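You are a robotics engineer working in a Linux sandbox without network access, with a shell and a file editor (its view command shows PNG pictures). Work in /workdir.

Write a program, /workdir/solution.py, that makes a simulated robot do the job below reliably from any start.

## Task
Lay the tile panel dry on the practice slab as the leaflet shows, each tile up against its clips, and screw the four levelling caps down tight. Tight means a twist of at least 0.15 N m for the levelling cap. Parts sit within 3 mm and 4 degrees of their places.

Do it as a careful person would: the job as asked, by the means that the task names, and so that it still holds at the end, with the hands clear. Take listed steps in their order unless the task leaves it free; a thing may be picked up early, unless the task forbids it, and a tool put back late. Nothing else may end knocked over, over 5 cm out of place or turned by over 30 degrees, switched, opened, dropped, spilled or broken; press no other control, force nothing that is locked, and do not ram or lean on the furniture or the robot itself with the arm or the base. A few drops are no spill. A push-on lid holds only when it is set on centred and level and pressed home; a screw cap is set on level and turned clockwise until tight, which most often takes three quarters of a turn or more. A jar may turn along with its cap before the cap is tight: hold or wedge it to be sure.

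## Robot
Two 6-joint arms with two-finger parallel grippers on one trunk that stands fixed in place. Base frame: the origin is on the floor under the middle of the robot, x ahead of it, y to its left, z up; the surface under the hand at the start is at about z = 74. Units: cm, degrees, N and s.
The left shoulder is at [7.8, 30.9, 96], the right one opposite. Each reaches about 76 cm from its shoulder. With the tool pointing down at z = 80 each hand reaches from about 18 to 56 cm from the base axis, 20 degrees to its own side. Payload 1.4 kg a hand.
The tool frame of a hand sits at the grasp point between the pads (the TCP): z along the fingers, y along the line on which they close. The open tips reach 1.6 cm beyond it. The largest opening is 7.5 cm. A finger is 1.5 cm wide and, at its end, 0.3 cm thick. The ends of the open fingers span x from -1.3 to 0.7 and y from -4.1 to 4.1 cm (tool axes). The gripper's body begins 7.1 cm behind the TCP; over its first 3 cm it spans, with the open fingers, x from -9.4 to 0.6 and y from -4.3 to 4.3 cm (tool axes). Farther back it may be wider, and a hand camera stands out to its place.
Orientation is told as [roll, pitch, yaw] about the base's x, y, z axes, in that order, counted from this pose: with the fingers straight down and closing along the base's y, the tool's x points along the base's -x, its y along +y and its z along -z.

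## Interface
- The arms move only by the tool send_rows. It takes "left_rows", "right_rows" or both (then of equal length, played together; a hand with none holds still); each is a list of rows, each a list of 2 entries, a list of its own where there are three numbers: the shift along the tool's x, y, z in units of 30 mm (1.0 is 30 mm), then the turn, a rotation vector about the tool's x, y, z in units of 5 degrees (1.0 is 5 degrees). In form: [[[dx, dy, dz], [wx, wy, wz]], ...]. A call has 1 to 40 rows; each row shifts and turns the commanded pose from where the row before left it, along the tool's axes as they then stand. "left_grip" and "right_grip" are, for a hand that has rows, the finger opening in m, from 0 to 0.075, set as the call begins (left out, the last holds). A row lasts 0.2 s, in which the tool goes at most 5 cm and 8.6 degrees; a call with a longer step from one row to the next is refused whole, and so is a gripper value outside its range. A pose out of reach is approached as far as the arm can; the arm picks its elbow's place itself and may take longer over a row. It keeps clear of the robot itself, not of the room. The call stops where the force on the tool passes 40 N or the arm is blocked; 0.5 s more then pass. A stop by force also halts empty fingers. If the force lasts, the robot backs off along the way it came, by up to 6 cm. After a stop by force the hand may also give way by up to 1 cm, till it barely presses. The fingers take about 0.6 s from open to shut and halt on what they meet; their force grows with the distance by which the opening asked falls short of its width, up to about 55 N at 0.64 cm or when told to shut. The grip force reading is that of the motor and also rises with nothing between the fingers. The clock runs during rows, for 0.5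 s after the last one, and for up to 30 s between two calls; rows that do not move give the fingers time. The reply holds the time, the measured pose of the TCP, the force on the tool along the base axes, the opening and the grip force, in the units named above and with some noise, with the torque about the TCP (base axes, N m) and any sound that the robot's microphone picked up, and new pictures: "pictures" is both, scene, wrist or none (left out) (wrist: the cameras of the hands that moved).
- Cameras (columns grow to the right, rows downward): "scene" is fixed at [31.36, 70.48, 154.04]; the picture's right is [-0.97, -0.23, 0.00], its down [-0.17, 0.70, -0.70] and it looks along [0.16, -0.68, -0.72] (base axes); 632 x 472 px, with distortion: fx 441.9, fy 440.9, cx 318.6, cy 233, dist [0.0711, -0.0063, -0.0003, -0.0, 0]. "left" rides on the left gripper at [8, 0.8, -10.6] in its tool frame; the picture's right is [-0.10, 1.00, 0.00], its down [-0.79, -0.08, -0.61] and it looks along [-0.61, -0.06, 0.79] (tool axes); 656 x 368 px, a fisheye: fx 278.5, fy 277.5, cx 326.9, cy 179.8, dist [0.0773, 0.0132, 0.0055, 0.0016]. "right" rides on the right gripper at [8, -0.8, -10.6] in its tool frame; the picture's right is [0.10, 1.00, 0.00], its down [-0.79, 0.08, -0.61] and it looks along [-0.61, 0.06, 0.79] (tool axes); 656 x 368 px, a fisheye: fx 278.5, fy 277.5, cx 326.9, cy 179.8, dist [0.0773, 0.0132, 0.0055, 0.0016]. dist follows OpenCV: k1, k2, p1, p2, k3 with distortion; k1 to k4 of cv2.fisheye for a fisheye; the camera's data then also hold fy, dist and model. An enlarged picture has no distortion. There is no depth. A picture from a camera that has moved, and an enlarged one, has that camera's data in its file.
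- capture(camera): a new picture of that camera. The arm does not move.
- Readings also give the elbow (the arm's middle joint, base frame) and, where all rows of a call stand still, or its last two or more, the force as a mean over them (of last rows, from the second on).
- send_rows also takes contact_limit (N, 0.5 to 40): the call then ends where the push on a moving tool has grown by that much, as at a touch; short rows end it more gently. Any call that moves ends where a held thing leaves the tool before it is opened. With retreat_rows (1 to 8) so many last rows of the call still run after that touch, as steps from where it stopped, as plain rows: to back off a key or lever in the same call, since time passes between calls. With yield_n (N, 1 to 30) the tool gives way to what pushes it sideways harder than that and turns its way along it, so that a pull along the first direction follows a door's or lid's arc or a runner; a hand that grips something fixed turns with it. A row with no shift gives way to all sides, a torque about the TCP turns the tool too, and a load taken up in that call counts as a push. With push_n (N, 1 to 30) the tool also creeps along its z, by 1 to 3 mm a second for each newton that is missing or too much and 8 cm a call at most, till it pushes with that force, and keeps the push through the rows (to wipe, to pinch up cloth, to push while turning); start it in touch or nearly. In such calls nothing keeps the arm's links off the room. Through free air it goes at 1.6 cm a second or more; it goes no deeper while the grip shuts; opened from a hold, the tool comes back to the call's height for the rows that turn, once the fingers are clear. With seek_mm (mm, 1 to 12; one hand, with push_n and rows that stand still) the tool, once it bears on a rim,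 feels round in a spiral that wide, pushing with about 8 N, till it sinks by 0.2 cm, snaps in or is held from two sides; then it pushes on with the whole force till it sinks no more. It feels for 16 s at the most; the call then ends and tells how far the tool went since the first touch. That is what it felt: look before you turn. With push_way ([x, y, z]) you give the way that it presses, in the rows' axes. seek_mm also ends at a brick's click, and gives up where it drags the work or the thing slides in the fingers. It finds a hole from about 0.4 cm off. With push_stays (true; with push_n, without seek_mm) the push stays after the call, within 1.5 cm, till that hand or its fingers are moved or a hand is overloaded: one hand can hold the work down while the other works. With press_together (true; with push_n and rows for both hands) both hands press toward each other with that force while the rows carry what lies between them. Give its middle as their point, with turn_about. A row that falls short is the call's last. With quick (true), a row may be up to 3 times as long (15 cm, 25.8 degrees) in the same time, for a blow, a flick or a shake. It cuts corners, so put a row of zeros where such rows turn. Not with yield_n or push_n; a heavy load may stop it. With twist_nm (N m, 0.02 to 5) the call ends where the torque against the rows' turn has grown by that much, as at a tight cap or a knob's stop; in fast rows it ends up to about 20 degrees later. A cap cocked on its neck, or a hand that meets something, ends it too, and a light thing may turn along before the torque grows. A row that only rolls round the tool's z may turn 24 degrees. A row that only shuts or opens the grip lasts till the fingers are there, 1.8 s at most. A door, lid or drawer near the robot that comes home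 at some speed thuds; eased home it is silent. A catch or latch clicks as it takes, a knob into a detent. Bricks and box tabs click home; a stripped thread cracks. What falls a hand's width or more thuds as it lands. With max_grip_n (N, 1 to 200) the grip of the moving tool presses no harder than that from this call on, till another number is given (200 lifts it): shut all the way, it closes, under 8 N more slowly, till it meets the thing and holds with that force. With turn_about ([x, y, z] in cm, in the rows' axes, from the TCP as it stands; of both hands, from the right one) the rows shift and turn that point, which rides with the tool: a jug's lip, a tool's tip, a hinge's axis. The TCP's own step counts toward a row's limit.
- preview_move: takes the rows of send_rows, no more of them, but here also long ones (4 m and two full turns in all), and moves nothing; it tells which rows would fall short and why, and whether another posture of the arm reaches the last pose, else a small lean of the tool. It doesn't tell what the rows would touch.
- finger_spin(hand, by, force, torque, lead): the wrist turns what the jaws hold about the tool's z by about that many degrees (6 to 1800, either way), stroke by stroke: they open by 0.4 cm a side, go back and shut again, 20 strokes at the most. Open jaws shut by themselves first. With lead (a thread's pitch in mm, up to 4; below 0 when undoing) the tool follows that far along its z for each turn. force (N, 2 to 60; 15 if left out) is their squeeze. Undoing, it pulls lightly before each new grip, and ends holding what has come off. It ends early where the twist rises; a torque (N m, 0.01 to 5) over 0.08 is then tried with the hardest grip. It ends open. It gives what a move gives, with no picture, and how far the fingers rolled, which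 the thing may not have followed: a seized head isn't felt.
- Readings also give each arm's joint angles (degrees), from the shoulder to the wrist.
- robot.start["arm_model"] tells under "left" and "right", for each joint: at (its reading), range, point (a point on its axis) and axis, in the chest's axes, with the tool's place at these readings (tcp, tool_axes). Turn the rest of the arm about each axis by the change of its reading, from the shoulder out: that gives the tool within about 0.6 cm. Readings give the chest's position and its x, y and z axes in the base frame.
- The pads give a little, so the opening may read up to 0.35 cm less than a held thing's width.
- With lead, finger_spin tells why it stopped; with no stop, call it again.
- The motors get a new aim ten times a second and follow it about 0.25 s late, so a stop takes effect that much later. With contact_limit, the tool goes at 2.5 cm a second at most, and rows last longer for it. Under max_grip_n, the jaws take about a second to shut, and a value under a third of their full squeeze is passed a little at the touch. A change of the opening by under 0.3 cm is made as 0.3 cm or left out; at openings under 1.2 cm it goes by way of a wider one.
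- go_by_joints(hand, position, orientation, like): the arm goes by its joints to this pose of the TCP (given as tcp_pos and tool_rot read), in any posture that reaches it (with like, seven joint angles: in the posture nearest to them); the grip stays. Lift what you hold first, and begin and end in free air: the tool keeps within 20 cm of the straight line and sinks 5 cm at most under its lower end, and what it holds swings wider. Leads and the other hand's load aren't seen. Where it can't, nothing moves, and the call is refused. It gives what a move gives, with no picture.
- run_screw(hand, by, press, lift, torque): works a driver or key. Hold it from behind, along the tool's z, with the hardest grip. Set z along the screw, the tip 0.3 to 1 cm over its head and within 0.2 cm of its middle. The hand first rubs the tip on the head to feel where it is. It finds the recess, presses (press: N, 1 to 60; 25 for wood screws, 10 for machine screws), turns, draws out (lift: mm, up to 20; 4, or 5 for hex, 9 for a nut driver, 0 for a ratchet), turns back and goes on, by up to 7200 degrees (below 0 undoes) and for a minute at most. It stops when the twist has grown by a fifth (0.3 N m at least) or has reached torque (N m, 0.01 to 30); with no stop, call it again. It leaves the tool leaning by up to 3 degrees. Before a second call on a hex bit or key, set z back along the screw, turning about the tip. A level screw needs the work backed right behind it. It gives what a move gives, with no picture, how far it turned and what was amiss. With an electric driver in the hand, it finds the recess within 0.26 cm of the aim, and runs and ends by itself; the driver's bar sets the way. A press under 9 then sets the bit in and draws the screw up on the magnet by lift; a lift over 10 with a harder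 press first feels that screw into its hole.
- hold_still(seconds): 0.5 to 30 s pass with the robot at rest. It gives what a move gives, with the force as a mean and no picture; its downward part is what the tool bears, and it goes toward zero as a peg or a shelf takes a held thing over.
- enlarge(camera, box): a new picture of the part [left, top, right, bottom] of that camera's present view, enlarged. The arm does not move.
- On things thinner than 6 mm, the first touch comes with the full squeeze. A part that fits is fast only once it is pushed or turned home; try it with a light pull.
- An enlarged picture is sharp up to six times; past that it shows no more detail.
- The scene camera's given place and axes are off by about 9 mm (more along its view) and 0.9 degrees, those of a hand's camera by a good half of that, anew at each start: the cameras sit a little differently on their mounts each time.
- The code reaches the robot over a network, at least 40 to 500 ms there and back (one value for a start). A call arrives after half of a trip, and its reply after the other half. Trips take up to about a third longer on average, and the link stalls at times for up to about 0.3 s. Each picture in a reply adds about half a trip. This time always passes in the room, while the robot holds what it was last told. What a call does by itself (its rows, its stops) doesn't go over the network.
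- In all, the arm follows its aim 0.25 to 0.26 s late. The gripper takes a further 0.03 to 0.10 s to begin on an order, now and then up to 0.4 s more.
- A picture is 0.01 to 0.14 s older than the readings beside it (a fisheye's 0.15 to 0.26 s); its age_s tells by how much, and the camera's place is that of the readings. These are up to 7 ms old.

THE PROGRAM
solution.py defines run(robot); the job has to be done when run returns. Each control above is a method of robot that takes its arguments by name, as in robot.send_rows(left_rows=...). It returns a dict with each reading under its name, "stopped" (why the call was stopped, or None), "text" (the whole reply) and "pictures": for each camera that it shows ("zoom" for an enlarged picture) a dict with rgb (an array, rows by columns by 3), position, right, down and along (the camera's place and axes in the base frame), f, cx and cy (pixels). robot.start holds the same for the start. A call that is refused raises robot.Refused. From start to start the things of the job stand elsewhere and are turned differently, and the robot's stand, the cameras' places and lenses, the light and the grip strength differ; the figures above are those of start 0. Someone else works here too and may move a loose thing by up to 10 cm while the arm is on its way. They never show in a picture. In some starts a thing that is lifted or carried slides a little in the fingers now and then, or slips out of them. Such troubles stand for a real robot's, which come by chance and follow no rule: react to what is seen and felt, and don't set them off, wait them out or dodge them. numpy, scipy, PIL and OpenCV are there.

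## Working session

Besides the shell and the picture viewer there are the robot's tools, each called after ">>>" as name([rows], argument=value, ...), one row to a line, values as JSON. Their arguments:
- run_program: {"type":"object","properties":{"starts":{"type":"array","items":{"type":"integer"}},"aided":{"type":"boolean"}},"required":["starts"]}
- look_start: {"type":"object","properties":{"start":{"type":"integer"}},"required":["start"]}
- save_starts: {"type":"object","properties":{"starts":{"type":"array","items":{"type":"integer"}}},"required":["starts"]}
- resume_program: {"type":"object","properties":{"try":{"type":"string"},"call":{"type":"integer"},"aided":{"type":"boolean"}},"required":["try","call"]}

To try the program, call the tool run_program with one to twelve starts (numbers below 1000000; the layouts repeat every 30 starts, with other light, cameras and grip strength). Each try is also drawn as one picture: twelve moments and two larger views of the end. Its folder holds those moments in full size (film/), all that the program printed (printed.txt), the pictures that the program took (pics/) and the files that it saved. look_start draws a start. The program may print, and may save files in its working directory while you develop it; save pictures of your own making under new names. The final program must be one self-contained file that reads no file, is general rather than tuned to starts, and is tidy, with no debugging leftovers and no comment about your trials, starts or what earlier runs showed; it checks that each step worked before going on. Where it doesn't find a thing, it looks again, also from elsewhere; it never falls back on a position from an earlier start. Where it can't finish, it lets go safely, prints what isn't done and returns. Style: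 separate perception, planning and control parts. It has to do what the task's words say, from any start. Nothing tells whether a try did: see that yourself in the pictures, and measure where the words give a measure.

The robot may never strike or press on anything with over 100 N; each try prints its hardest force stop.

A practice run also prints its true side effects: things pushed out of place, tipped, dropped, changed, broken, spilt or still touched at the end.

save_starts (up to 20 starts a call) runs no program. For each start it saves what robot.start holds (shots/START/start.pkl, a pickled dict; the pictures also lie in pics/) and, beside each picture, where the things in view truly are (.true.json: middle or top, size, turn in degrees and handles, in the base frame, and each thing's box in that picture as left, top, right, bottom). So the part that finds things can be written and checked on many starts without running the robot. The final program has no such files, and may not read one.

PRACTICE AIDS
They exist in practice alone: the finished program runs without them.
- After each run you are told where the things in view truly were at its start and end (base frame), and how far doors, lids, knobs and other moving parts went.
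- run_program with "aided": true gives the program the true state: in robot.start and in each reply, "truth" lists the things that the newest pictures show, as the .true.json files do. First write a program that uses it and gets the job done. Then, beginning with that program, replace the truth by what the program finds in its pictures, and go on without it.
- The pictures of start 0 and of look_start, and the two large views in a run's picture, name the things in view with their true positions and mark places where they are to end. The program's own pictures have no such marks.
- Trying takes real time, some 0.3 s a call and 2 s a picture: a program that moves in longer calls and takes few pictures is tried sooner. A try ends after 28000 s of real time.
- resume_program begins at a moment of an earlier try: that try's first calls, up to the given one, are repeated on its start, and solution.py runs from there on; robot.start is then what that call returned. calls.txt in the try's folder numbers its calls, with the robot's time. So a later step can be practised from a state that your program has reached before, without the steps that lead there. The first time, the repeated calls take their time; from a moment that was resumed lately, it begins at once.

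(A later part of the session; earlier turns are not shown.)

```bash
cd /workdir/dev; cat src/55_scene.py src/60_room.py
```

```text
WORK_AREA = np.array([(-22.5, -58.0), (23.0, 56.0)])
FARTHEST_SIGHT, FARTHEST_CHECK = 48.0, 33.0
FOUND = []  # DEV
RESTING_TURNS = {"tile": [(0, 0, 0)], "trim": [(0, 0, 0), (90, 0, 0)]}
LEANING_TURNS = {"tile": [(0, roll, 0) for roll in (25, -25, 48, -48, 72, -72)] + [(22, 0, 0), (-22, 0, 0)],
                 "trim": [(45, 0, 0), (-45, 0, 0)]}
COMPASS = np.array(ring(1.0, 0.0))[:, :2]
SURE_CREDIT = 0.75


def colour_match(part, look, others, glare=False):
    """How well the colours suit the part where it should show, and the share of it that shows."""
    points, normals = part.kind.shape.skin
    points = apply(part.pose, points)
    facing = (unit(look.eye[:3, 3] - points) * (normals @ part.pose[:3, :3].T)).sum(axis=1)
    points, facing = points[facing > 0], facing[facing > 0]
    view, seen = look.views[0], look.in_camera(points)
    weights = facing * (view.shows(seen) & ~look.hidden(points, others))
    alike = likeness(part.kind.colours + part.kind.glare * glare, view.colours(view.project(seen)[None])[0])
    return float(alike @ weights / max(weights.sum(), 1e-6)), float(weights.sum() / facing.sum())


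def sight_spread(look, point, across, along, turns):
    """A spread that is widest along the line of sight to a point."""
    sight = unit(point - look.eye[:3, 3])
    spread = spread_of(across, turns)
    spread[:3, :3] += np.outer(sight, sight) * along ** 2
    return spread


def leant(kind, guess, leans):
    """A pose turned about the part's middle by each of some rotation vectors, in the part's axes."""
    return [guess @ turned_about(np.eye(4), lean, kind.shape.centre) for lean in leans]


def flat_guesses(kind, look):
    """Poses at which a tile or a trim may lie, from where its colour fills an oblong of its size.
    For each such patch the level poses come first, then the leaning ones."""
    half = kind.shape.corners.max(axis=0)
    low = np.maximum(WORK_AREA[0] - 5, look.eye[:2, 3] - 36)
    high = np.minimum(WORK_AREA[1], look.eye[:2, 3] + 36)
    top = TopView(look, low, high, BOARD_Z + min(half[2], 0.5 + half[:2].min() / 5), 0.3)
    alike, scores = likeness(kind.colours, top.colours), []
    yaws = np.arange(0, 180, 9 if kind.sort == "tile" else 4)
    for yaw in yaws:
        inside, share = top.mean(alike, half[:2], yaw)
        around, _ = top.mean(alike, half[:2] + 1.2, yaw, hole=tuple(half[:2] + 0.5))
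        scores.append((inside - 0.8 * around) * np.minimum(share / 0.6, 1))
    for guess in top.peaks(scores, yaws, 1.2, 0.25, 8):
        guess[2, 3], sight = BOARD_Z, guess[:3, 3] - look.eye[:3, 3]
        poses = [shifted(guess, sight * rise / sight[2]) for rise in ((1.0, 2.0) if over_slab(guess[:3, 3], 1.0) else (0.0, -1.2))]
        level = [p for upright in poses for p in leant(kind, upright, RESTING_TURNS[kind.sort])]
        leaning = leant(kind, shifted(poses[0], sight * 0.7 / sight[2]), LEANING_TURNS[kind.sort])
        yield ([(p, sight_spread(look, p[:3, 3], 0.4, 0.8, turns)) for p in level for turns in ((2, 2, 3), (9, 9, 4))],
               [(p, sight_spread(look, p[:3, 3], 0.6, 1.2, (9, 9, 5))) for p in leaning])


@functools.cache
def attitudes(kind):
    """Rotations in which a clip or a cap may rest, with a penalty for the less common ones."""
    spins = np.arange(0, 180, 15) if kind is CLIP else [0]
    leans = (0, 18, 34, 65, 90, 110) if kind is CLIP else (0, 18, 36, 65, 99, 180)
    rows = [(turn(UP * way) @ turn(X_AXIS * lean) @ turn(UP * spin), 0.04 * (lean > 0) + 0.03 * (lean > 40))
            for lean in leans for way in (range(0, 360, 20) if lean % 180 else [0]) for spin in spins]
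    return columns(rows)


def blobs(kind, look, known):
    """The sight lines of each patch of a kind's colour that no known part explains."""
    view = look.views[0]
    pixels = np.argwhere(ndimage.binary_opening(likeness(kind.colours, view.image) > 0.4))[:, ::-1]
    rays = view.rays(pixels) @ look.eye[:3, :3].T
    ranges = (BOARD_Z - look.eye[2, 3]) / np.minimum(rays[:, 2], -1e-3)
    points = look.eye[:3, 3] + rays * ranges[:, None]
    fresh = ((points[:, :2] > WORK_AREA[0]) & (points[:, :2] < WORK_AREA[1] + 3)).all(axis=1) & (ranges < FARTHEST_SIGHT)
    fresh[fresh] = ~look.hidden(points[fresh] + 3 * rays[fresh], known)
    mask = np.zeros(view.image.shape[:2], bool)
    mask[pixels[fresh, 1], pixels[fresh, 0]] = True
    labels = ndimage.label(mask)[0][pixels[:, 1], pixels[:, 0]]
    areas = np.bincount(labels, (ranges / view.focal[0]) ** 2)
    for label in np.flatnonzero((areas > 4) & (areas < 45)):
        patch = rays[labels == label]
        if label and areas[label] < 19:
            yield patch
        if label and areas[label] > 15:
            along = (patch - patch.mean(axis=0)) @ np.linalg.svd(patch - patch.mean(axis=0), full_matrices=False)[2][0]
            yield from np.array_split(patch[np.argsort(along)], max(2, round(areas[label] / 12)))


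def lump_guesses(kind, look, known):
    """Poses at which a clip or a cap may rest, from how well their outlines suit a patch of colour."""
    rotations, penalties = attitudes(kind)
    corners = (kind.shape.corners - kind.shape.centre) @ rotations.transpose(0, 2, 1)
    for rays in blobs(kind, look, known):
        sight = unit(rays.mean(axis=0))
        plane = np.linalg.svd(sight[None])[2][1:]
        rough = (BOARD_Z + 1.0 - look.eye[2, 3]) / sight[2]
        patch = (rays @ plane.T / (rays @ sight)[:, None] @ COMPASS.T).max(axis=0) + 0.3 / look.views[0].focal[0]
        outlines = (corners @ plane.T / (1 + corners @ sight / rough)[..., None] @ COMPASS.T).max(axis=1)
        sizes = np.clip(outlines.mean(axis=1) / patch.mean(), rough - 2.5, rough + 2.5)
        misfits = patch * sizes[:, None] - outlines
        shifts = misfits @ COMPASS / (len(COMPASS) / 2)
        costs = np.sqrt(((misfits - shifts @ COMPASS.T) ** 2).mean(axis=1)) + penalties + 0.02 * np.abs(sizes - rough)
        upright, lying = np.flatnonzero(penalties == 0), np.flatnonzero(rotations[:, 2, 2] < 0.1)
        guesses = []
        for i in dict.fromkeys([*upright[np.argsort(costs[upright])[:2]], *np.argsort(costs)[:4], *lying[np.argsort(costs[lying])[:2]]]):
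            centre = look.eye[:3, 3] + sight * sizes[i] + shifts[i] @ plane
            turns = (7, 7, 7) if penalties[i] else (2, 2, 7)
            guesses.append((pose(centre - rotations[i] @ kind.shape.centre, rotations[i]),
                            sight_spread(look, centre, 0.2, 0.8, turns)))
        yield guesses, []


def unrest(part, others):
    """A penalty for a pose in which a part can hardly be at rest: afloat, sunk in or out of balance."""
    points = apply(part.pose, np.r_[part.kind.shape.skin[0], part.kind.shape.corners])
    lean, near = lean_of(part.pose), [other for other in others if norm(other.centre - part.centre) < 12]
    props = np.min([thing.distance(points) for thing in [Part(SLAB, np.eye(4)), *near]], axis=0)
    if over_slab(points).any() or props.min() < 0.3:
        gaps = np.minimum(props, np.maximum(points[:, 2] - BOARD_Z, np.minimum(points[:, 2] - TABLE_Z, 0)))
        borne = points[gaps < max(gaps.min(), 0) + 0.4] - part.centre
        fault = abs(gaps.min()) + max(-(borne[:, :2] @ COMPASS.T).max(axis=0).min(), 0) / 2
    else:
        fault = min(abs(points[:, 2].min() - level) for level in ((TABLE_Z,) if 8 < lean < 50 else (TABLE_Z, BOARD_Z)))
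    unusual = lean > 8 or points[:, 2].min() < (TABLE_Z + BOARD_Z) / 2
    on_edge = part.kind is TRIM and 0.35 < abs(part.pose[2, 1]) < 0.94
    return 0.04 * unusual + 0.1 * on_edge + min(0.25 * max(0.0, fault - 0.3) ** 2, 0.3)


def settle(part):
    """Refines the pose of a part that seems to lie flat on something by taking it that it does."""
    axes = part.pose[:3, :3].T * np.sign(part.pose[2, :3])[:, None]
    lean = turn_between(axes[axes[:, 2].argmax()], UP)
    if norm(lean) > 5:
        return
    corners = apply(turned_about(part.pose, lean, part.centre), part.kind.shape.corners)
    levels = (0.0, TILE_THICKNESS) if over_slab(part.centre) else (TABLE_Z, BOARD_Z)
    drop = min(np.array(levels) - corners[:, 2].min(), key=abs)
    spread = spread_at(part.spread, part.centre - part.pose[:3, 3])
    gain = spread[:, 2:5] @ np.linalg.inv(spread[2:5, 2:5] + np.diag([0.15 + max(0.0, abs(drop) - 0.5), 0.4, 0.4]) ** 2)
    twist = gain @ (drop, *lean[:2])
    part.pose = shifted(turned_about(part.pose, twist[3:], part.centre), twist[:3])


def find_in_hand(kind, guess, look, others):
    """The pose of a held part, if it shows, and whether the part has slid from where it was thought to be.
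    The pads leave it little room but to shift and turn between them; the plainest account that fits is taken."""
    usual = (1.0, 0.8, 1.0) if kind is TRIM else (1.5, 3.0, 1.5)
    turned = (1.5, 12, 1.5) if kind.sort in ("trim", "tile") else (8, 15, 5)
    fits = []
    for shifts, turns in ((0.2, 0.09, 0.15), usual), ((0.6, 0.12, 0.5), usual), ((0.7, 0.12, 0.7), turned):
        spread = spread_at(spread_of(shifts, turns, look.tool[:3, :3]), guess[:3, 3] - look.tool[:3, 3])
        fit = fit_shape(kind, guess, spread, look, others)
        if not fits or fit.holds(max(fits[-1].agreement + 0.1, 0.62), 0.2):
            fits.append(fit)
        if fits[-1].agreement > 0.82:
            break
    return fits[-1].pose if fits[-1].holds(0.6, 0.2) else None, len(fits) > 1


def overlap(one, other):
    return other.distance(apply(one.pose, one.kind.shape.skin[0])).min() < -0.45 or norm(one.centre - other.centre) < (
        0.8 if TRIM in (one.kind, other.kind) else 2.0)


@dataclass
class Letdown:
    """A try at a part that has come to nothing: where the part seemed to be, and how which hand went for it."""
    kind: Kind
    centre: np.ndarray
    hand: str
    tool: np.ndarray


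class Scene:
    """The parts, as far as they have been seen, and those that are not where they were thought to be."""

    def __init__(self):
        self.parts, self.missing, self.letdowns = [], [], []

    def others(self, part):
        return [other for other in self.parts if other is not part]

    def lose(self, part):
        self.parts = self.others(part)
        self.missing = [other for other in self.missing if other is not part] + [part]

    def note_letdown(self, part, hand, tool):
        self.letdowns.append(Letdown(part.kind, part.centre, hand, tool))

    def letdowns_at(self, part):
        return [letdown for letdown in self.letdowns if letdown.kind is part.kind and norm(letdown.centre - part.centre) < 1.5]

    def standing(self, part):
        """How far a part is believed in: by its looks, less the tries at it that came to nothing."""
        return 2.0 if part.placed else part.credit - 0.05 * len(self.letdowns_at(part))

    def lacking(self, standing=-math.inf):
        return [kind for kind, count in STOCK.items()
                if sum(part.kind is kind and self.standing(part) >= standing for part in self.parts) < count]

    @staticmethod
    def judge(kind, guess, spread, look, others, least_shown=0.35, scope=1.0, glare=True):
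        """Fits a part. Its credit tells how well edges and colours bear it out; it has none if too little shows."""
        fit = fit_shape(kind, guess, spread, look, others, scope)
        part = Part(kind, fit.pose, fit.spread)
        colour, shown = colour_match(part, look, others, glare)
        part.credit = fit.agreement * min(1.0, 0.3 + colour) * (min(fit.seen, shown) > least_shown)
        return part

    def _best_of(self, kind, guesses, look, others):
        """The best of the parts fitted from some guesses. What is seen from afar counts for less."""
        trials = [self.judge(kind, guess, spread, look, others, 0.55, glare=False) for guess, spread in guesses]
        for trial in trials:
            trial.credit -= unrest(trial, others) + 0.012 * max(norm(trial.centre - look.eye[:3, 3]) - 30, 0)
        return max(trials, key=lambda trial: trial.credit)

    def _take_up(self, found):
        """Takes up a part that has been found, unless one that is believed in more lies there.
        With its kind complete, it has to be clearly better than the most doubtful one, which it replaces."""
        rivals = [part for part in self.parts if overlap(found, part)]
        if any(found.credit <= self.standing(part) + 0.2 * (part.kind is not found.kind) for part in rivals):
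            return
        part = next((part for part in rivals if part.kind is found.kind), found)
        fellows = [other for other in self.parts if other.kind is found.kind and other not in rivals]
        if len(fellows) >= STOCK[found.kind]:
            rivals.append(min(fellows, key=self.standing))
            if self.standing(found) < self.standing(rivals[-1]) + 0.12:
                return
        part.pose, part.spread, part.credit = found.pose, found.spread, found.credit
        self.parts = [other for other in self.parts if other not in rivals] + [part]
        settle(part)

    def search(self, kind, look, thorough=False):
        """Takes up the parts of a kind that show and are not known yet, or not for sure.
        A thorough search also reckons with unlikely poses."""
        def known():
            return [part for part in self.parts if part.kind is not kind or self.standing(part) >= SURE_CREDIT]

        lumpy = kind in (CLIP, CAP)
        for likely, unlikely in lump_guesses(kind, look, known()) if lumpy else flat_guesses(kind, look):
            others = known()
            if any(overlap(Part(kind, likely[0][0]), part) for part in others if part.kind is kind):
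                continue
            best = self._best_of(kind, likely, look, others)
            if thorough and unlikely and best.credit < 0.85 and colour_match(best, look, others)[0] > 0.5:
                best = max(best, self._best_of(kind, unlikely, look, others), key=lambda trial: trial.credit)
            far_edge = WORK_AREA[1] if lumpy else (BACK_OF_BENCH - 1.0, WORK_AREA[1, 1])
            FOUND.append(best)  # DEV
            if (best.centre[:2] > WORK_AREA[0]).all() and (best.centre[:2] < far_edge).all() and best.credit > (0.4 if lumpy else 0.6):
                self._take_up(best)

    def measure(self, part, starts, looks, least_shown):
        """Fits a part to some looks together. Each start is a guess, its spread and the share of that to be
        searched; a later one has to fit clearly better. Gives the best fit and its credit in each look."""
        others, best, best_credits, best_score = self.others(part), None, None, -math.inf
        for guess, spread, scope in starts:
            trial, credits = Part(part.kind, guess, spread), []
            for look in looks:
                step = self.judge(part.kind, trial.pose, trial.spread + spread_of(0.03, 0.2), look, others, least_shown, scope)
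                credits.append(step.credit)
                trial = step if step.credit > 0.6 else trial
            score = np.mean(credits) - unrest(trial, others)
            if score > best_score + 0.07:
                best, best_credits, best_score = trial, credits, score
            if best_score > 0.8:
                break
        return best, best_credits

    def recheck(self, part, look):
        """Measures a known part again, if the look shows it well enough. Gives False if it is plainly gone."""
        others = self.others(part)
        colour, shown = colour_match(part, look, others)
        if norm(part.centre - look.eye[:3, 3]) > FARTHEST_CHECK or shown < 0.45:
            return True
        starts = [(part.pose, part.spread + spread, 1.0) for spread in (spread_of(0.14, 0.8), spread_of(0.5, 5.0))]
        trial, (credit,) = self.measure(part, starts, [look], 0.2)
        credit -= unrest(trial, others)
        if credit > min(SURE_CREDIT, part.credit) - 0.08:
            part.pose, part.spread = trial.pose, trial.spread
            settle(part)
        part.credit += (credit - part.credit) * 0.6
        return part.credit > 0.3 and (credit > 0.4 or colour > 0.45)

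    def refine(self, part, guess, level, looks):
        """Measures a part by some close looks, searching ever farther from a guess. Several looks are
        first tried on a pose in which it lies level. Gives the credits of the looks that show it."""
        depth = 0.4 if part.kind is CAP else 0.06
        starts = [(level, spread_of((0.2, 0.2, depth), (0.2, 0.2, 1.5)), 1.0)] * (len(looks) > 1)
        starts += [(guess, spread_of(0.25, 2.5), scope) for scope in (0.3, 1.0)]
        starts += [(leaning, spread_of(0.5, 5.0), 1.0)
                   for leaning in leant(part.kind, guess, [(roll, 0, 0) for roll in ((0, 45, -45, 90) if part.kind is TRIM else (0,))])]
        trial, credits = self.measure(part, starts, looks, 0.25)
        if max(credits) > 0.6:
            part.pose, part.spread = trial.pose, trial.spread
        return [credit for credit in credits if credit > 0.6]

    def is_gone(self, part, look):
        """Whether a look plainly shows other colours where a part should be."""
        colour, shown = colour_match(part, look, self.others(part), glare=True)
        return shown > 0.3 and colour < 0.4

    def update(self, look, sought=None):
        """Measures the loose parts in view, and searches for what is gone, lacking or in doubt,
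        and thoroughly for a kind that is sought."""
        for part in [part for part in self.parts if not part.placed and not self.recheck(part, look)]:
            self.lose(part)
        for kind in STOCK:
            if kind is sought or kind in self.lacking(SURE_CREDIT):
                self.search(kind, look, kind is sought)


# =============================================================================
# Planning: where the hand has room, and what the arms reach
# =============================================================================

HOPELESS = 30.0
HAND_BODY = np.array([(x, y, z) for x in np.linspace(-9.4, 0.6, 8) for y in np.linspace(-4.3, 4.3, 7) for z in (-7.1, -10.1)
                      if x in (-9.4, 0.6) or abs(y) == 4.3]
                     + [(x, y, z) for x, z in ((9.0, -9.84), (10.5, -11.8), (5.0, -10.5)) for y in (-2.0, -0.7, 0.7, 2.0)]
                     + [(x - 4.4, y, z) for depth in (-14.0, -19.0) for x, y, z in ring(4.8, depth, 10)])


@functools.lru_cache(maxsize=64)
def finger_points(closed, opened):
    """Points along the edges of the fingers, over all the way between two openings."""
    sections = np.array(FINGER_SECTIONS[::-1]).T
    points = []
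    for z in np.r_[np.linspace(FINGER_TIP, -1.4, 8), np.linspace(-2.0, -5.0, 5)]:
        least, greatest, thickness = (np.interp(z, sections[0], column) for column in sections[1:])
        ys = np.linspace(closed / 2 + 0.1, opened / 2 + thickness, 3 if z > -1 else 2)
        points += [(x, side * y, z) for x in np.linspace(least, greatest, 3 if z > 1 else 2) for y in ys for side in (1, -1)]
    return np.array(points)


class Terrain:
    """The height of whatever lies about, as maps that are grown sideways by several margins.

    The boards are not looked for: their level counts everywhere, except round a part to be taken
    that is seen to lie lower."""

    CELL, LOW, HIGH = 0.15, np.array([-36.0, -68.0]), np.array([30.0, 66.0])
    MARGINS = (0.0, 0.1, 0.35, 0.7, 1.6)

    def __init__(self, parts, taken=None):
        heights = np.full(np.ceil((self.HIGH - self.LOW) / self.CELL).astype(int), BOARD_Z, np.float32)
        self._raise(heights, Part(SLAB, np.eye(4)))
        for centres, half, depth in (POCKETS, POCKET_HALF, POCKET_DEPTH), (GROOVES, GROOVE_HALF, GROOVE_DEPTH):
            for centre in centres:
                heights[self._patch(np.array(oblong(*half, 0.0, centre)))[0]] = -depth
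        for part in parts:
            self._raise(heights, part)
        if taken is not None:
            self._sink(heights, taken)
        self.maps = np.stack([cv2.dilate(heights, cv2.getStructuringElement(cv2.MORPH_ELLIPSE, (size, size)))
                              for size in (2 * round(margin / self.CELL) + 1 for margin in self.MARGINS)])

    def _cells(self, points):
        return ((np.clip(points[..., :2], self.LOW, self.HIGH - self.CELL) - self.LOW) / self.CELL).astype(int)

    def _patch(self, corners, border=0.0):
        """The cells round some points, and where they lie."""
        low, high = self._cells(corners.min(axis=0) - border), self._cells(corners.max(axis=0) + border) + 1
        cells = np.s_[low[0]:high[0], low[1]:high[1]]
        return cells, (np.stack(np.mgrid[cells], -1) + 0.5) * self.CELL + self.LOW

    def _raise(self, heights, part):
        for solid in part.kind.shape.solids:
            cells, places = self._patch(apply(part.pose, solid.corners))
            planes = solid.planes @ inverse(part.pose)
            slope = np.where(np.abs(planes[:, 2]) < 1e-4, 1e-4, planes[:, 2])
            levels = -(places @ planes[:, :2].T + planes[:, 3]) / slope
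            top, bottom = levels[..., slope > 0].min(axis=-1), levels[..., slope < 0].max(axis=-1)
            heights[cells] = np.where(top > bottom, np.maximum(heights[cells], top), heights[cells])

    def _sink(self, heights, part):
        corners = apply(part.pose, part.kind.shape.corners)
        patch, lowest = heights[self._patch(corners, 3.0)[0]], corners[:, 2].min()
        ground = (patch == BOARD_Z) | (patch < lowest + 0.15)
        patch[ground] = np.minimum(patch[ground], lowest)

    def heights(self, points, margin=0.0):
        cells = self._cells(points)
        return self.maps[self.MARGINS.index(margin)][cells[..., 0], cells[..., 1]]

    def gaps(self, poses, points, margins):
        """For each margin and each pose, the least height over the terrain of points that ride with it."""
        poses = np.float32(poses)
        placed = np.float32(points) @ poses[:, :3, :3].transpose(0, 2, 1) + poses[:, None, :3, 3]
        cells = self._cells(placed)
        index = cells[..., 0] * self.maps.shape[2] + cells[..., 1]
        return [(placed[..., 2] - self.maps[self.MARGINS.index(margin)].take(index)).min(axis=1) for margin in margins]

    def crowding(self, tools, closed, opened):
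        """A cost for how near the hand comes to things, at each of some poses."""
        touch, close, near = (np.clip(-gap, 0, 1) for gap in self.gaps(tools, finger_points(closed, opened), (0.1, 0.35, 0.7)))
        body, round_body = self.gaps(tools, HAND_BODY, (0.7, 1.6))
        front = (tools[:, 0, :3] @ HAND_BODY[::5].T).max(axis=1) + tools[:, 0, 3]
        return (45 * touch + 2.0 * np.minimum(4 * close, 1) + 0.5 * np.minimum(4 * near, 1) + 40 * np.clip(0.6 - body, 0, 1)
                + np.clip(1 - round_body / 2.2, 0, 1) ** 2 + (np.maximum(front - BACK_OF_BENCH, 0) / 4) ** 2)


def strain(calibration, tools):
    """A cost for how near poses of the tool bring an arm to the ends of its joints, or to a barred posture."""
    joints = calibration.rough_joints(tools)
    spare = np.minimum(joints - LOWEST_JOINTS, HIGHEST_JOINTS - joints)
    cost = (np.maximum(1 - spare / (12, 12, 18, 10, 25, 12), 0) ** 2).sum(axis=-1) * 1.5
    for posture in calibration.linkage.barred:
        cost += 5 * np.exp(-(((joints - posture) / (10, 10, 14, 20, 25, 50)) ** 2).sum(axis=-1))
    return np.where(spare.min(axis=-1) > 4.0, cost, np.inf)


def viewpoint(calibration, point, distance, yaw, tilt, roll=0.0):
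    """A pose from which the hand's camera sees a point, turned as nearly as asked as the arm allows."""
    options = list(itertools.product((0, -20, 20, -40, 40), (0, -10, 10, 20, 30), (0, 3, 6, 10, 15, 20)))
    inward = unit((calibration.base[:3, :3] @ calibration.linkage.shoulder + calibration.base[:3, 3] - point) * (1, 1, 0))
    tools = []
    for more_yaw, more_tilt, back in options:
        rotation = tool_rotation(yaw + more_yaw, tilt + more_tilt, roll)
        position = point + inward * back - rotation @ (calibration.camera()[:3, 3] + distance * unit((-0.37, 0, 0.93)))
        tools.append(pose(np.maximum(position, (-np.inf, -np.inf, 6.5)), rotation))
    costs = strain(calibration, np.array(tools)) + ((np.array(options) / (30, 18, 6)) ** 2).sum(axis=1)
    return tools[np.argmin(costs)] if np.isfinite(costs.min()) else None


def passage(calibration, terrain, start, goal, points, headroom=1.3):
    """Postures from one to another, raised so that points that ride with the tool clear the terrain."""
    count = 3 + int(np.abs(goal - start).max() / 4)
    postures = np.linspace(start, goal, count)
    for _ in range(2):
        tools = np.array([calibration.tool(posture, 0.0) for posture in postures])
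        lifts = ndimage.maximum_filter1d(np.maximum(headroom - terrain.gaps(tools, points, (1.6,))[0], 0), 3)
        for posture, lift in zip(postures, lifts):
            posture += np.degrees(lift / (calibration.linkage.levers(posture)[1] + 40)) * np.array([0, -1, 0, 1, 0, 0])
    return [*np.minimum(postures, HIGHEST_JOINTS - 2), goal]
```

```bash
cd /workdir/dev; cat src/62_grips.py src/64_routes.py src/66_pushes.py
```

```text
# =============================================================================
# Planning: how parts can be held, and where they go
# =============================================================================

@functools.cache
def symmetries(kind):
    """The turns that leave a part looking the same."""
    turns = [flat_pose((0, 0, 0), yaw) for yaw in range(0, 360, 15 if kind is CAP else 180)]
    if kind is TRIM:
        turns += [turned_about(p, X_AXIS * 180, kind.shape.centre) for p in turns]
    return np.array(turns)


@dataclass(eq=False)
class Grip:
    """The tool's pose in a part's frame, and the part's width between the pads."""
    tool: np.ndarray
    width: float
    cost: float = 0.0

    def opening(self, gap):
        """An opening that leaves a gap on either side; the jaws make no narrow opening exactly."""
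        return min(max(self.width + 2 * gap, 1.3), WIDEST_OPENING)


def pinch(yaw, tilt, point, width, cost=0.0, tips=None):
    """A grip with the middle of the pads at a point or, if given, with the fingertips at that height."""
    rotation = tool_rotation(yaw, tilt)
    tool = pose(point - rotation[:, 2] * 0.8, rotation)
    if tips is not None:
        tool[2, 3] += tips - apply(tool, [(-0.6, 0, FINGER_TIP), (0.6, 0, FINGER_TIP)])[:, 2].min()
    return Grip(tool, width, cost + min(max(abs(tilt - 10) - 12, 0) / 25, 1.3) ** 2)


@functools.cache
def grips(kind):
    tilts = (-15, 0, 10, 20, 30, 38, 46)
    if kind.sort == "tile":
        return [pinch(90, tilt, (0, along, 0), 5.0, (along / 4) ** 2, 0.2) for tilt in tilts for along in (-3, -1.5, 0, 1.5, 3)]
    if kind is TRIM:
        pairs = list(itertools.product(tilts, range(-6, 7, 2)))
        upright = [pinch(0, tilt, (along, 0, 0), 1.0, (along / 4.5) ** 2, 0.6) for tilt, along in pairs]
        lying = [pinch(0, tilt, (along, 0, 0), 1.3, (along / 4.5) ** 2, -0.3) for tilt, along in pairs]
        return upright + [Grip(pose(kind.shape.centre, turn(X_AXIS * 90)) @ grip.tool, grip.width, grip.cost) for grip in lying]
    tilts += (58, 72, 90, 110, 135, 160, 180, -30, -50, -70, -90, -110, -130, -155)
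    if kind is CLIP:
        options = [pinch(yaw, tilt, (0, 0, height), width, cost + abs(height - 2.2))
                   for yaw, width, cost in ((90, 0.29, 0.0), (0, 1.46, 0.3)) for tilt in tilts for height in (2.2, 2.6)]
        options += [pinch(yaw, tilt, (0, 0, 0.1), width, 1.5) for yaw, width in ((90, 3.0), (0, 3.6))
                    for tilt in tilts if abs(tilt) > 60]
    else:
        options = [pinch(0, tilt, (0, 0, height), width, cost) for tilt in tilts
                   for height, width, cost in ((2.4, 2.6, 0.0), (2.9, 2.6, 0.6), (0.3, 3.76, 1.5))]
    return [grip for grip in options
            if kind.shape.distance(apply(grip.tool, finger_points(grip.width, grip.width))).min() > 0.04]


@functools.cache
def approaches(kind, grip):
    """The tool's poses in the part's frame from which a grip comes about, and their costs.
    A trim may be taken with the hand rolled over, for reach: it squares up between the pads."""
    tools, costs = [grip.tool], [0.0]
    for roll in (12, -12, 22, -22, 32, -32) if kind is TRIM else ():
        down = -UP if grip.width < 1.1 else Y_AXIS
        rolled = turned_about(grip.tool, X_AXIS * roll, kind.shape.centre)
        deepest = (apply(rolled, finger_points(grip.width, grip.opening(0.65))) @ down).max()
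        tools.append(shifted(rolled, down * ((kind.shape.corners @ down).max() - 0.15 - deepest)))
        costs.append(0.6 + abs(roll) / 12)
    return np.array(tools), np.array(costs)


@dataclass
class Stage:
    """A part's pose on its way, the point on which it bears there, and the way it is pushed against its guides."""
    pose: np.ndarray
    point: np.ndarray
    push: np.ndarray


@dataclass(eq=False)
class Way:
    """How a part comes to rest: from that height down to its first stage, then on through the others.
    A way that binds the part can't be gone back."""
    stages: list
    height: float
    rest: np.ndarray
    cost: float = 0.0
    binds: bool = False

    @property
    def poses(self):
        return np.array([shifted(self.stages[0].pose, UP * self.height)] + [stage.pose for stage in self.stages])


def straight_down(end, rest):
    return Way([Stage(end, end[:3, 3], np.zeros(3))], 2.0, rest)


def edge_first(rest, half, toward, steps, height, cost=0.0):
    """A way on which a part leans toward a corner of its place, touches down a little short of it
    and slides up to the guides there. Each step has the leans toward x and toward y, and by how
    much the part is short in x and in y."""
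    toward, stages = np.array([*toward, 0.0]), []
    corner, guided = toward * (*half, 0.0), np.array([*steps[0][1], 0.0]) > 0
    for leans, short in steps:
        leans, short = np.array([*leans, 0.0]), np.array([*short, 0.0])
        leaning = turned_about(rest, np.cross(UP, toward * leans), rest[:3, 3] + corner)
        stages.append(Stage(shifted(leaning, -toward * short), rest[:3, 3] + corner * (leans > 0) - toward * short,
                            toward * (guided & (short == 0))))
    return Way(stages, height, rest, cost)


@dataclass(eq=False)
class Place:
    """Where a part belongs, and the ways of bringing it there. outward points to where a tile that
    has to be pushed up to its clips comes from."""
    name: str
    kind: Kind
    pose: np.ndarray
    ways: list
    outward: np.ndarray = None
    part: Part = None
    tries: int = 0
    rejections: int = 0
    tight: bool = False

    def error(self, part):
        """The twist from this place to a part."""
        turns = [turn_vector(rotation @ self.pose[:3, :3].T) for rotation in (part.pose @ symmetries(self.kind))[:, :3, :3]]
        return np.r_[part.centre - apply(self.pose, self.kind.shape.centre), min(turns, key=norm)]

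    def levelled(self, part):
        """The pose that a part has if it lies level, as it does in this place."""
        return moved(self.pose, self.error(part) * (1, 1, self.kind is CAP, 0, 0, 1))

    def excess(self, part):
        """By how much a part's errors pass their limits. A cap may stand anywhere on its thread.
        Where a part can't be got to sit better, the task's own limits will do."""
        error, limits = self.error(part), SEATING_LIMITS[self.kind.sort]
        if self.kind is CAP:
            error[2] -= np.clip(error[2], 0, THREAD_LENGTH)
        return np.abs(error) - (limits if self.rejections < 3 else np.maximum(limits, TASK_LIMITS))

    def admits(self, part):
        return bool((self.excess(part) < 0).all())

    def is_plain(self, part):
        """Whether a part has been measured well enough to tell if it sits in this place."""
        excess, sigmas = self.excess(part), np.sqrt(np.diag(part.spread))
        return (excess > 2 * sigmas).any() or (excess < -sigmas).all()

    def gap(self, part):
        """How far a tile that lies flat in line with its clips has to be pushed to be up against them."""
        error = self.error(part)
        if self.outward is None or np.any(np.abs(error) > (2.0, 0.45, 0.3, 2.0, 3.0, 10.0)):
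            return 0.0
        return error[:3] @ self.outward + 4.5 * math.radians(abs(error[5]))

    def borders(self, other):
        return other is not self and norm(other.pose[:2, 3] - self.pose[:2, 3]) < 8


CORNERS = list(itertools.product((1, -1), repeat=2))
SEATING_LIMITS = {"trim": (0.22, 0.22, 0.2, 8.0, 0.9, 1.5), "clip": (0.17, 0.17, 0.2, 2.4, 2.4, 3.5),
                  "tile": (0.27, 0.28, 0.23, 1.7, 2.6, 3.0), "cap": (0.45, 0.45, 0.4, 10.0, 10.0, 180.0)}
TASK_LIMITS = (0.3, 0.3, 0.3, 4.0, 4.0, 4.0)
FINGER_ROOM, LARGEST_GAP = 0.7, 0.15


def trim_place(x, y):
    rest = flat_pose((x, y, -GROOVE_DEPTH))
    steps = [((1.3, 15), (0.35, 0.28)), ((1.3, 15), (0, 0.28)), ((0, 15), (0, 0.28)), ((0, 14), (0, 0)), ((0, 3), (0, 0))]
    ways = [edge_first(rest, (7.85, 0.5), corner, steps, 2.0) for corner in CORNERS]
    return Place(f"the edge trim at y = {y:.0f}", TRIM, rest, ways)


def clip_place(x, y):
    rest = flat_pose((x, y, -POCKET_DEPTH))
    ways = [edge_first(rest, (1.5, 1.8), corner, [(leans, (0.36, 0.36)), (leans, (0, 0))], 2.0, (max(leans) - 6) / 15)
            for corner in CORNERS for leans in ((6, 6), (13, 6), (6, 13))]
    return Place(f"the clip at x = {x:.0f}, y = {y:.0f}", CLIP, rest, ways)


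def tile_place(kind, row, column):
    """Tiles of the middle row go down between the clips' straps. The others are set down a little
    farther out, where a finger has room, and are then pushed up to their clips."""
    rest = flat_pose((row * ROW_PITCH, column * TILE_PITCH, 0.0))
    start, ends = shifted(rest, X_AXIS * row * FINGER_ROOM), [-column] if column else (1, -1)
    rolls = [(1, 0)] + [(side, roll) for side in (1, -1) for roll in ((7, 14, 20) if row else (6,))]
    ways = [edge_first(start, (2.5, 5.0), (side, end), [((roll, 7), (0, 0.33)), ((roll, 7), (0, 0)), ((roll, 0.5), (0, 0))],
                       2.2 if row else 3.6, roll / 12) for end in ends for side, roll in rolls]
    name = f"the {kind.name} in the {('near', 'middle', 'far')[row + 1]} row at y = {rest[1, 3]:.0f}"
    return Place(name, kind, shifted(rest, -X_AXIS * row * 0.05), ways, X_AXIS * row if row else None)


def cap_place(x, y):
    """A cap is set on its thread and given a first turn."""
    rest = flat_pose((x, y, TILE_THICKNESS))
    top = rest[:3, 3] + UP * THREAD_LENGTH
    stages = [Stage(flat_pose(top, yaw), top, np.zeros(3)) for yaw in (0, -50)]
    return Place(f"the cap at x = {x:.0f}, y = {y:.0f}", CAP, rest, [Way(stages, 1.5, stages[-1].pose, binds=True)])


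def leaflet_steps():
    """The places of each step, in the leaflet's order."""
    rows = (0, (WHITE, BLACK, WHITE)), (1, (GREEN, WHITE, GREEN)), (-1, (GREEN, WHITE, GREEN))
    return [[trim_place(*groove) for groove in GROOVES], [clip_place(*pocket) for pocket in POCKETS],
            *([tile_place(kind, row, column) for kind, column in zip(kinds, (1, 0, -1))] for row, kinds in rows),
            [cap_place(*pocket) for pocket in POCKETS]]


# =============================================================================
# Planning: which arm takes a part how, and where it is set down in between if it has to be
# =============================================================================

PICK_GAPS, RELEASE_GAP, RELAY_COST = ((0.65, 0.0), (0.25, 1.0)), 0.2, 2.0


def backed_off(tools, height):
    """Poses above others, in the plane of the pads."""
    closing = tools[..., :3, 1]
    return shifted(tools, unit(UP - closing * closing[..., 2:]) * height)


def pick_hover(tools):
    return backed_off(tools, 5.0)


def unlikeness(tools, tool):
    """How much poses differ from one; a cm counts like ten degrees."""
    return np.linalg.norm((tools - tool) * (4, 4, 4, 1), axis=(-2, -1))


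def pick_costs(calibration, terrain, tools, grip, gap):
    costs = np.maximum(strain(calibration, tools), strain(calibration, pick_hover(tools))) + tools[..., 2, 1] ** 2
    costs[tools[..., 2, 2] > -0.4] = np.inf
    possible = np.isfinite(costs)
    costs[possible] += terrain.crowding(tools[possible], grip.width, grip.opening(gap))
    return costs


def put_costs(calibration, terrain, tools, grip):
    """Costs of ways, given by the tool's poses along them in the last axis but two."""
    costs = strain(calibration, tools).max(axis=-1)
    possible = np.isfinite(costs)
    costs[possible] += terrain.crowding(tools[possible][:, -1], grip.width, grip.opening(RELEASE_GAP))
    return costs


def spare_spots(part, terrain):
    """Poses in which a part can rest on the slab or on laid tiles, and a cost for each."""
    shape, lying = part.kind.shape, part.kind.sort in ("cap", "clip") and lean_of(part.pose) > 60
    rotations = [turn(UP * yaw) for yaw in range(0, 180, {"cap": 180, "clip": 45}.get(part.kind.sort, 30))]
    rotations += [turn(UP * yaw) @ part.pose[:3, :3] for yaw in range(0, 360, 30) if lying]
    spots, costs = [], []
    for rotation in rotations:
        skin = (shape.skin[0] - shape.centre) @ rotation.T
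        bottom = ((shape.corners - shape.centre) @ rotation.T)[:, 2].min()
        for x, y in itertools.product(np.arange(-8.5, 9, 2.83), np.arange(-13.5, 14, 3.0)):
            under = terrain.heights(skin + (x, y, 0))
            level = under.max()
            if (-0.1 < level < TILE_THICKNESS + 0.25 and (under > level - 0.15).mean() > 0.8
                    and terrain.heights(skin + (x, y, 0), 0.7).max() < level + 0.15):
                spots.append(pose((x, y, level - bottom) - rotation @ shape.centre, rotation))
                costs.append(0.7 * (level > 0.5) + 0.5 * (under < level - 0.15).mean())
    return np.array(spots).reshape(-1, 4, 4), np.array(costs)


def release_leans(kind):
    """Leans from which a part falls onto its underside when it is let go, with their costs."""
    angles = {"tile": (12,), "trim": (15, 30), "clip": (20, 38), "cap": (15, 28)}[kind.sort]
    axes = {"tile": (X_AXIS, Y_AXIS), "trim": (X_AXIS,), "clip": (X_AXIS, Y_AXIS), "cap": (Y_AXIS,)}[kind.sort]
    leans = []
    for axis, angle, sign in itertools.product(axes, angles, (1, -1)):
        leaning = pose(rotation=turn(axis * angle * sign))
        leans.append((shifted(leaning, UP * (0.1 - apply(leaning, kind.shape.corners)[:, 2].min())), 1.0 + angle / 20))
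    return leans


@dataclass
class Pick:
    arm: object
    grip: Grip
    tool: np.ndarray
    opening: float
    cost: float


def grip_made(part, pick, tool, opening):
    """The grip that has come about where the fingers have shut with the tool at this pose.
    The part has squared up between the pads; a trim's width tells on which of its sides."""
    planned = inverse(pick.grip.tool)
    centre = apply(planned, part.kind.shape.centre)
    found = turned_about(planned, Y_AXIS * twist_between(np.eye(4), inverse(tool) @ pick.tool)[4], centre)
    found, width = shifted(found, (apply(inverse(tool), part.centre) - centre) * (1, 0, 1)), pick.grip.width
    if part.kind is TRIM and (opening > 1.03) != (width > 1.1):
        found, width = leant(TRIM, found, [X_AXIS * 90])[0], 2.3 - width
    return Grip(inverse(found), width)


@dataclass
class Put:
    """poses: those of the way, turned as the part is held."""
    way: Way
    poses: np.ndarray
    cost: float
    is_final: bool


class Route:
    """The best means of bringing one part to a place: straight there, or over spare spots from
    which the other arm, or another grip, takes it on."""

    def __init__(self, arms, part, place, scene):
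        self.arms, self.part, self.place, self.scene = arms, part, place, scene
        self.turns, self.holds = symmetries(part.kind), list(itertools.product(arms, grips(part.kind)))
        self.terrain = Terrain(scene.others(part))
        self.breadth, self.leans = 0, [(np.eye(4), 0.0)]
        self.spots, self.spot_costs, self.onward = np.zeros((0, 4, 4)), np.zeros(0), np.zeros(0)
        self.direct = self.remaining = np.array([self._to_place(*hold)[0].min() for hold in self.holds])
        self.picks = self._picks()

    def _picks(self, begun=None):
        """For each hold the best way to take the part: like the pick that is begun, unlike those that have failed."""
        terrain, letdowns, picks = Terrain(self.scene.others(self.part), self.part), self.scene.letdowns_at(self.part), []
        for arm, grip in self.holds:
            tools, extras = approaches(self.part.kind, grip)
            tools = self.part.pose @ self.turns[:, None] @ tools
            if begun is not None:
                extras = extras + np.minimum(unlikeness(tools, begun.tool) / 2 + (arm is not begun.arm), 1.0)
            for letdown in letdowns:
                extras = extras + 0.5 + (letdown.hand == arm.hand) * (0.3 + 2.5 * np.exp(-(unlikeness(tools, letdown.tool) / 2.5) ** 2))
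            options = [(pick_costs(arm.calibration, terrain, tools, grip, gap) + extras + extra, gap) for gap, extra in PICK_GAPS]
            costs, gap = min(options, key=lambda option: option[0].min())
            picks.append(Pick(arm, grip, tools[lowest_at(costs)], grip.opening(gap), costs.min() + grip.cost))
        return picks

    def _to_place(self, arm, grip):
        """Costs and tool poses by way and turn."""
        ways = self.place.ways
        tools = np.array([way.poses for way in ways])[:, None] @ (self.turns @ grip.tool)[:, None]
        return put_costs(arm.calibration, self.terrain, tools, grip) + [[way.cost] for way in ways], tools

    def _to_spots(self, arm, grip):
        """Costs and final tool poses by spot, lean and turn."""
        upright = self.spots[:, 2, 2] > 0.9
        tools = self.spots[:, None, None] @ (self.turns @ np.array([lean for lean, _ in self.leans])[:, None] @ grip.tool)
        costs = put_costs(arm.calibration, self.terrain, np.stack([shifted(tools, UP * 2), tools], -3), grip)
        costs[~upright, 1:] = np.inf
        return costs + [[cost] for _, cost in self.leans], tools

    def _from_spots(self, arm, grip):
        tools = self.spots[:, None] @ (self.turns @ grip.tool)
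        return pick_costs(arm.calibration, self.terrain, tools, grip, PICK_GAPS[0][0]).min(axis=1) + grip.cost

    def widen(self, cost):
        """Where a cost is too high, allows for relays first and then for letting go at a lean.
        Works out for each spare spot, and from that for each hold, the cost of the rest of the way.
        Gives whether anything has been allowed for."""
        if self.breadth == 2 or cost < (RELAY_COST + 1.5, 9.0)[self.breadth]:
            return False
        self.breadth += 1
        if self.breadth == 1:
            self.spots, self.spot_costs = spare_spots(self.part, self.terrain)
        else:
            self.leans += release_leans(self.part.kind)
        if len(self.spots):
            taking = np.array([self._from_spots(*hold) for hold in self.holds])
            leaving = np.array([self._to_spots(*hold)[0].min(axis=(1, 2)) for hold in self.holds])
            for _ in range(4):
                self.onward = (taking + self.remaining[:, None]).min(axis=0) + self.spot_costs + RELAY_COST
                self.remaining = np.minimum(self.direct, (leaving + self.onward).min(axis=1))
        return True

    @property
    def cost(self):
        return min(pick.cost + remaining for pick, remaining in zip(self.picks, self.remaining))

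    def pick(self):
        """The best way to take the part; None if there is none."""
        costs = [pick.cost + remaining for pick, remaining in zip(self.picks, self.remaining)]
        return self.picks[np.argmin(costs)] if min(costs) < HOPELESS else None

    def renew(self, begun):
        """The best pick after a closer look; the one that is begun is kept unless another is much better."""
        self.terrain, self.picks = Terrain(self.scene.others(self.part)), self._picks(begun)
        return self.pick()

    def put(self, arm, grip, aside=False):
        """The best way to set the part down from a hold, if asked on a spare spot; None if there is none."""
        costs, tools = self._to_place(arm, grip)
        costs += HOPELESS * aside
        best = lowest_at(costs)
        put = Put(self.place.ways[best[0]], tools[best] @ inverse(grip.tool), costs[best], True)
        if len(self.spots):
            costs, tools = self._to_spots(arm, grip)
            costs += np.minimum(self.onward, 20.0)[:, None, None]
            best = lowest_at(costs)
            if costs[best] < put.cost:
                way = straight_down(tools[best] @ inverse(grip.tool), self.spots[best[0]])
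                put = Put(way, way.poses, costs[best], False)
        if self.widen(put.cost - 0.5):
            return self.put(arm, grip, aside)
        return put if put.cost < 2 * HOPELESS else None


def best_route(arms, candidates, scene, place):
    """The cheapest route to a place for any of some parts."""
    routes = [Route(arms, part, place, scene) for part in candidates]
    handiest = min(routes, key=lambda route: min(pick.cost for pick in route.picks))
    for _ in range(2):
        handiest.widen(min(route.cost for route in routes))
    return min(routes, key=lambda route: route.cost)


# =============================================================================
# Planning: pushing a part along with both fingertips
# =============================================================================

PUSH_RUN_UP = 0.5


@dataclass
class Push:
    """tool: the pose at which the fingers just touch the part."""
    arm: object
    tool: np.ndarray
    direction: np.ndarray
    opening: float
    cost: float


def plan_push(arms, terrain, point, direction, opening, heights):
    """Fingers side by side behind a point of a part's side, which reaches over these heights."""
    sections = np.array(FINGER_SECTIONS[::-1]).T
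    zs = np.arange(FINGER_TIP, -2.0, -0.05)
    profile = np.concatenate([np.c_[np.interp(zs, sections[0], xs), 0 * zs, zs] for xs in sections[1:3]])
    yaw, pushes = math.degrees(math.atan2(direction[1], direction[0])), []
    for arm, about, tilt in itertools.product(arms, (0, 180), (-15, 0, 10, 20, 27, 34, 40, 46, 49, 52)):
        rotation = tool_rotation(yaw + about, tilt)
        points = profile @ rotation.T
        lift = heights[0] - points[:, 2].min()
        front = (points[points[:, 2] + lift < heights[1]] @ direction).max()
        tool = pose((*(point - direction * front)[:2], lift), rotation)
        start = shifted(tool, -direction * PUSH_RUN_UP)
        overhang = max(tilt if about else 42 - tilt, 0)
        cost = (strain(arm.calibration, np.array([start, shifted(start, UP * 3), shifted(tool, direction * 1.5)])).max()
                + terrain.crowding(start[None], opening, opening)[0] + (overhang / 35) ** 2 + max(tilt - 25, 0) / 40)
        pushes.append(Push(arm, tool, direction, opening, cost))
    best = min(pushes, key=lambda push: push.cost)
    return best if best.cost < HOPELESS else None


# =============================================================================
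# Planning: turning a cap, stroke by stroke
# =============================================================================

STROKE_STEP, LONGEST_STROKE = 10, 180
CAP_GRIP_HEIGHT = 2.4


@dataclass
class Stroke:
    """A clockwise turn by an angle about the upright axis through a cap's foot.
    tool is the pose at which it begins for a cap that is right down."""
    arm: object
    foot: np.ndarray
    tool: np.ndarray
    angle: float
    opening: float
    cost: float

    @property
    def grip_point(self):
        return apply(inverse(self.tool), self.foot + UP * CAP_GRIP_HEIGHT)

    def height_of(self, cap):
        return float(np.clip(cap.pose[2, 3] - self.foot[2], 0, THREAD_LENGTH))

    def at(self, angle, height):
        """The tool's pose for a cap at that height; the fingertips stay clear of its flange."""
        return shifted(turned_about(self.tool, -UP * angle, self.foot), UP * max(height, 0.2))

    def angle_of(self, tool):
        return self.angle / 2 - twist_between(self.at(self.angle / 2, 0.0), tool)[5]

    def arc(self, start, end, height, pitch=0.0):
        angles = np.linspace(start, end, 2 + int(abs(end - start) / STROKE_STEP))[1:]
        return [self.at(angle, height - pitch * (angle - start) / 360) for angle in angles]


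def plan_stroke(arms, parts, foot):
    """The stroke that is longest without straining the arm or crowding the hand."""
    terrain = Terrain([part for part in parts if norm(part.centre[:2] - foot[:2]) > 1])
    turns, strokes = np.array([flat_pose(foot, yaw) for yaw in range(200, -201, -STROKE_STEP)]), []
    for arm, tilt, gap in itertools.product(arms, (0, 10, 17, 24, 31, 38, 46, 52), (0.55, 0.35)):
        grip = pinch(0, tilt, (0, 0, CAP_GRIP_HEIGHT), 2.6)
        tools, opening = turns @ grip.tool, grip.opening(gap)
        costs = np.maximum(*(strain(arm.calibration, shifted(tools, UP * height)) for height in (0.0, THREAD_LENGTH + 3)))
        costs += terrain.crowding(tools, grip.width, opening) + tilt / 100 + 0.55 - gap
        for steps in range(3, LONGEST_STROKE // STROKE_STEP + 1):
            worst = np.lib.stride_tricks.sliding_window_view(costs, steps + 1).max(axis=1)
            strokes.append(Stroke(arm, foot, tools[worst.argmin()], steps * STROKE_STEP, opening, worst.min() + 16 / steps))
    best = min(strokes, key=lambda stroke: stroke.cost)
    return best if best.cost < HOPELESS else None
```

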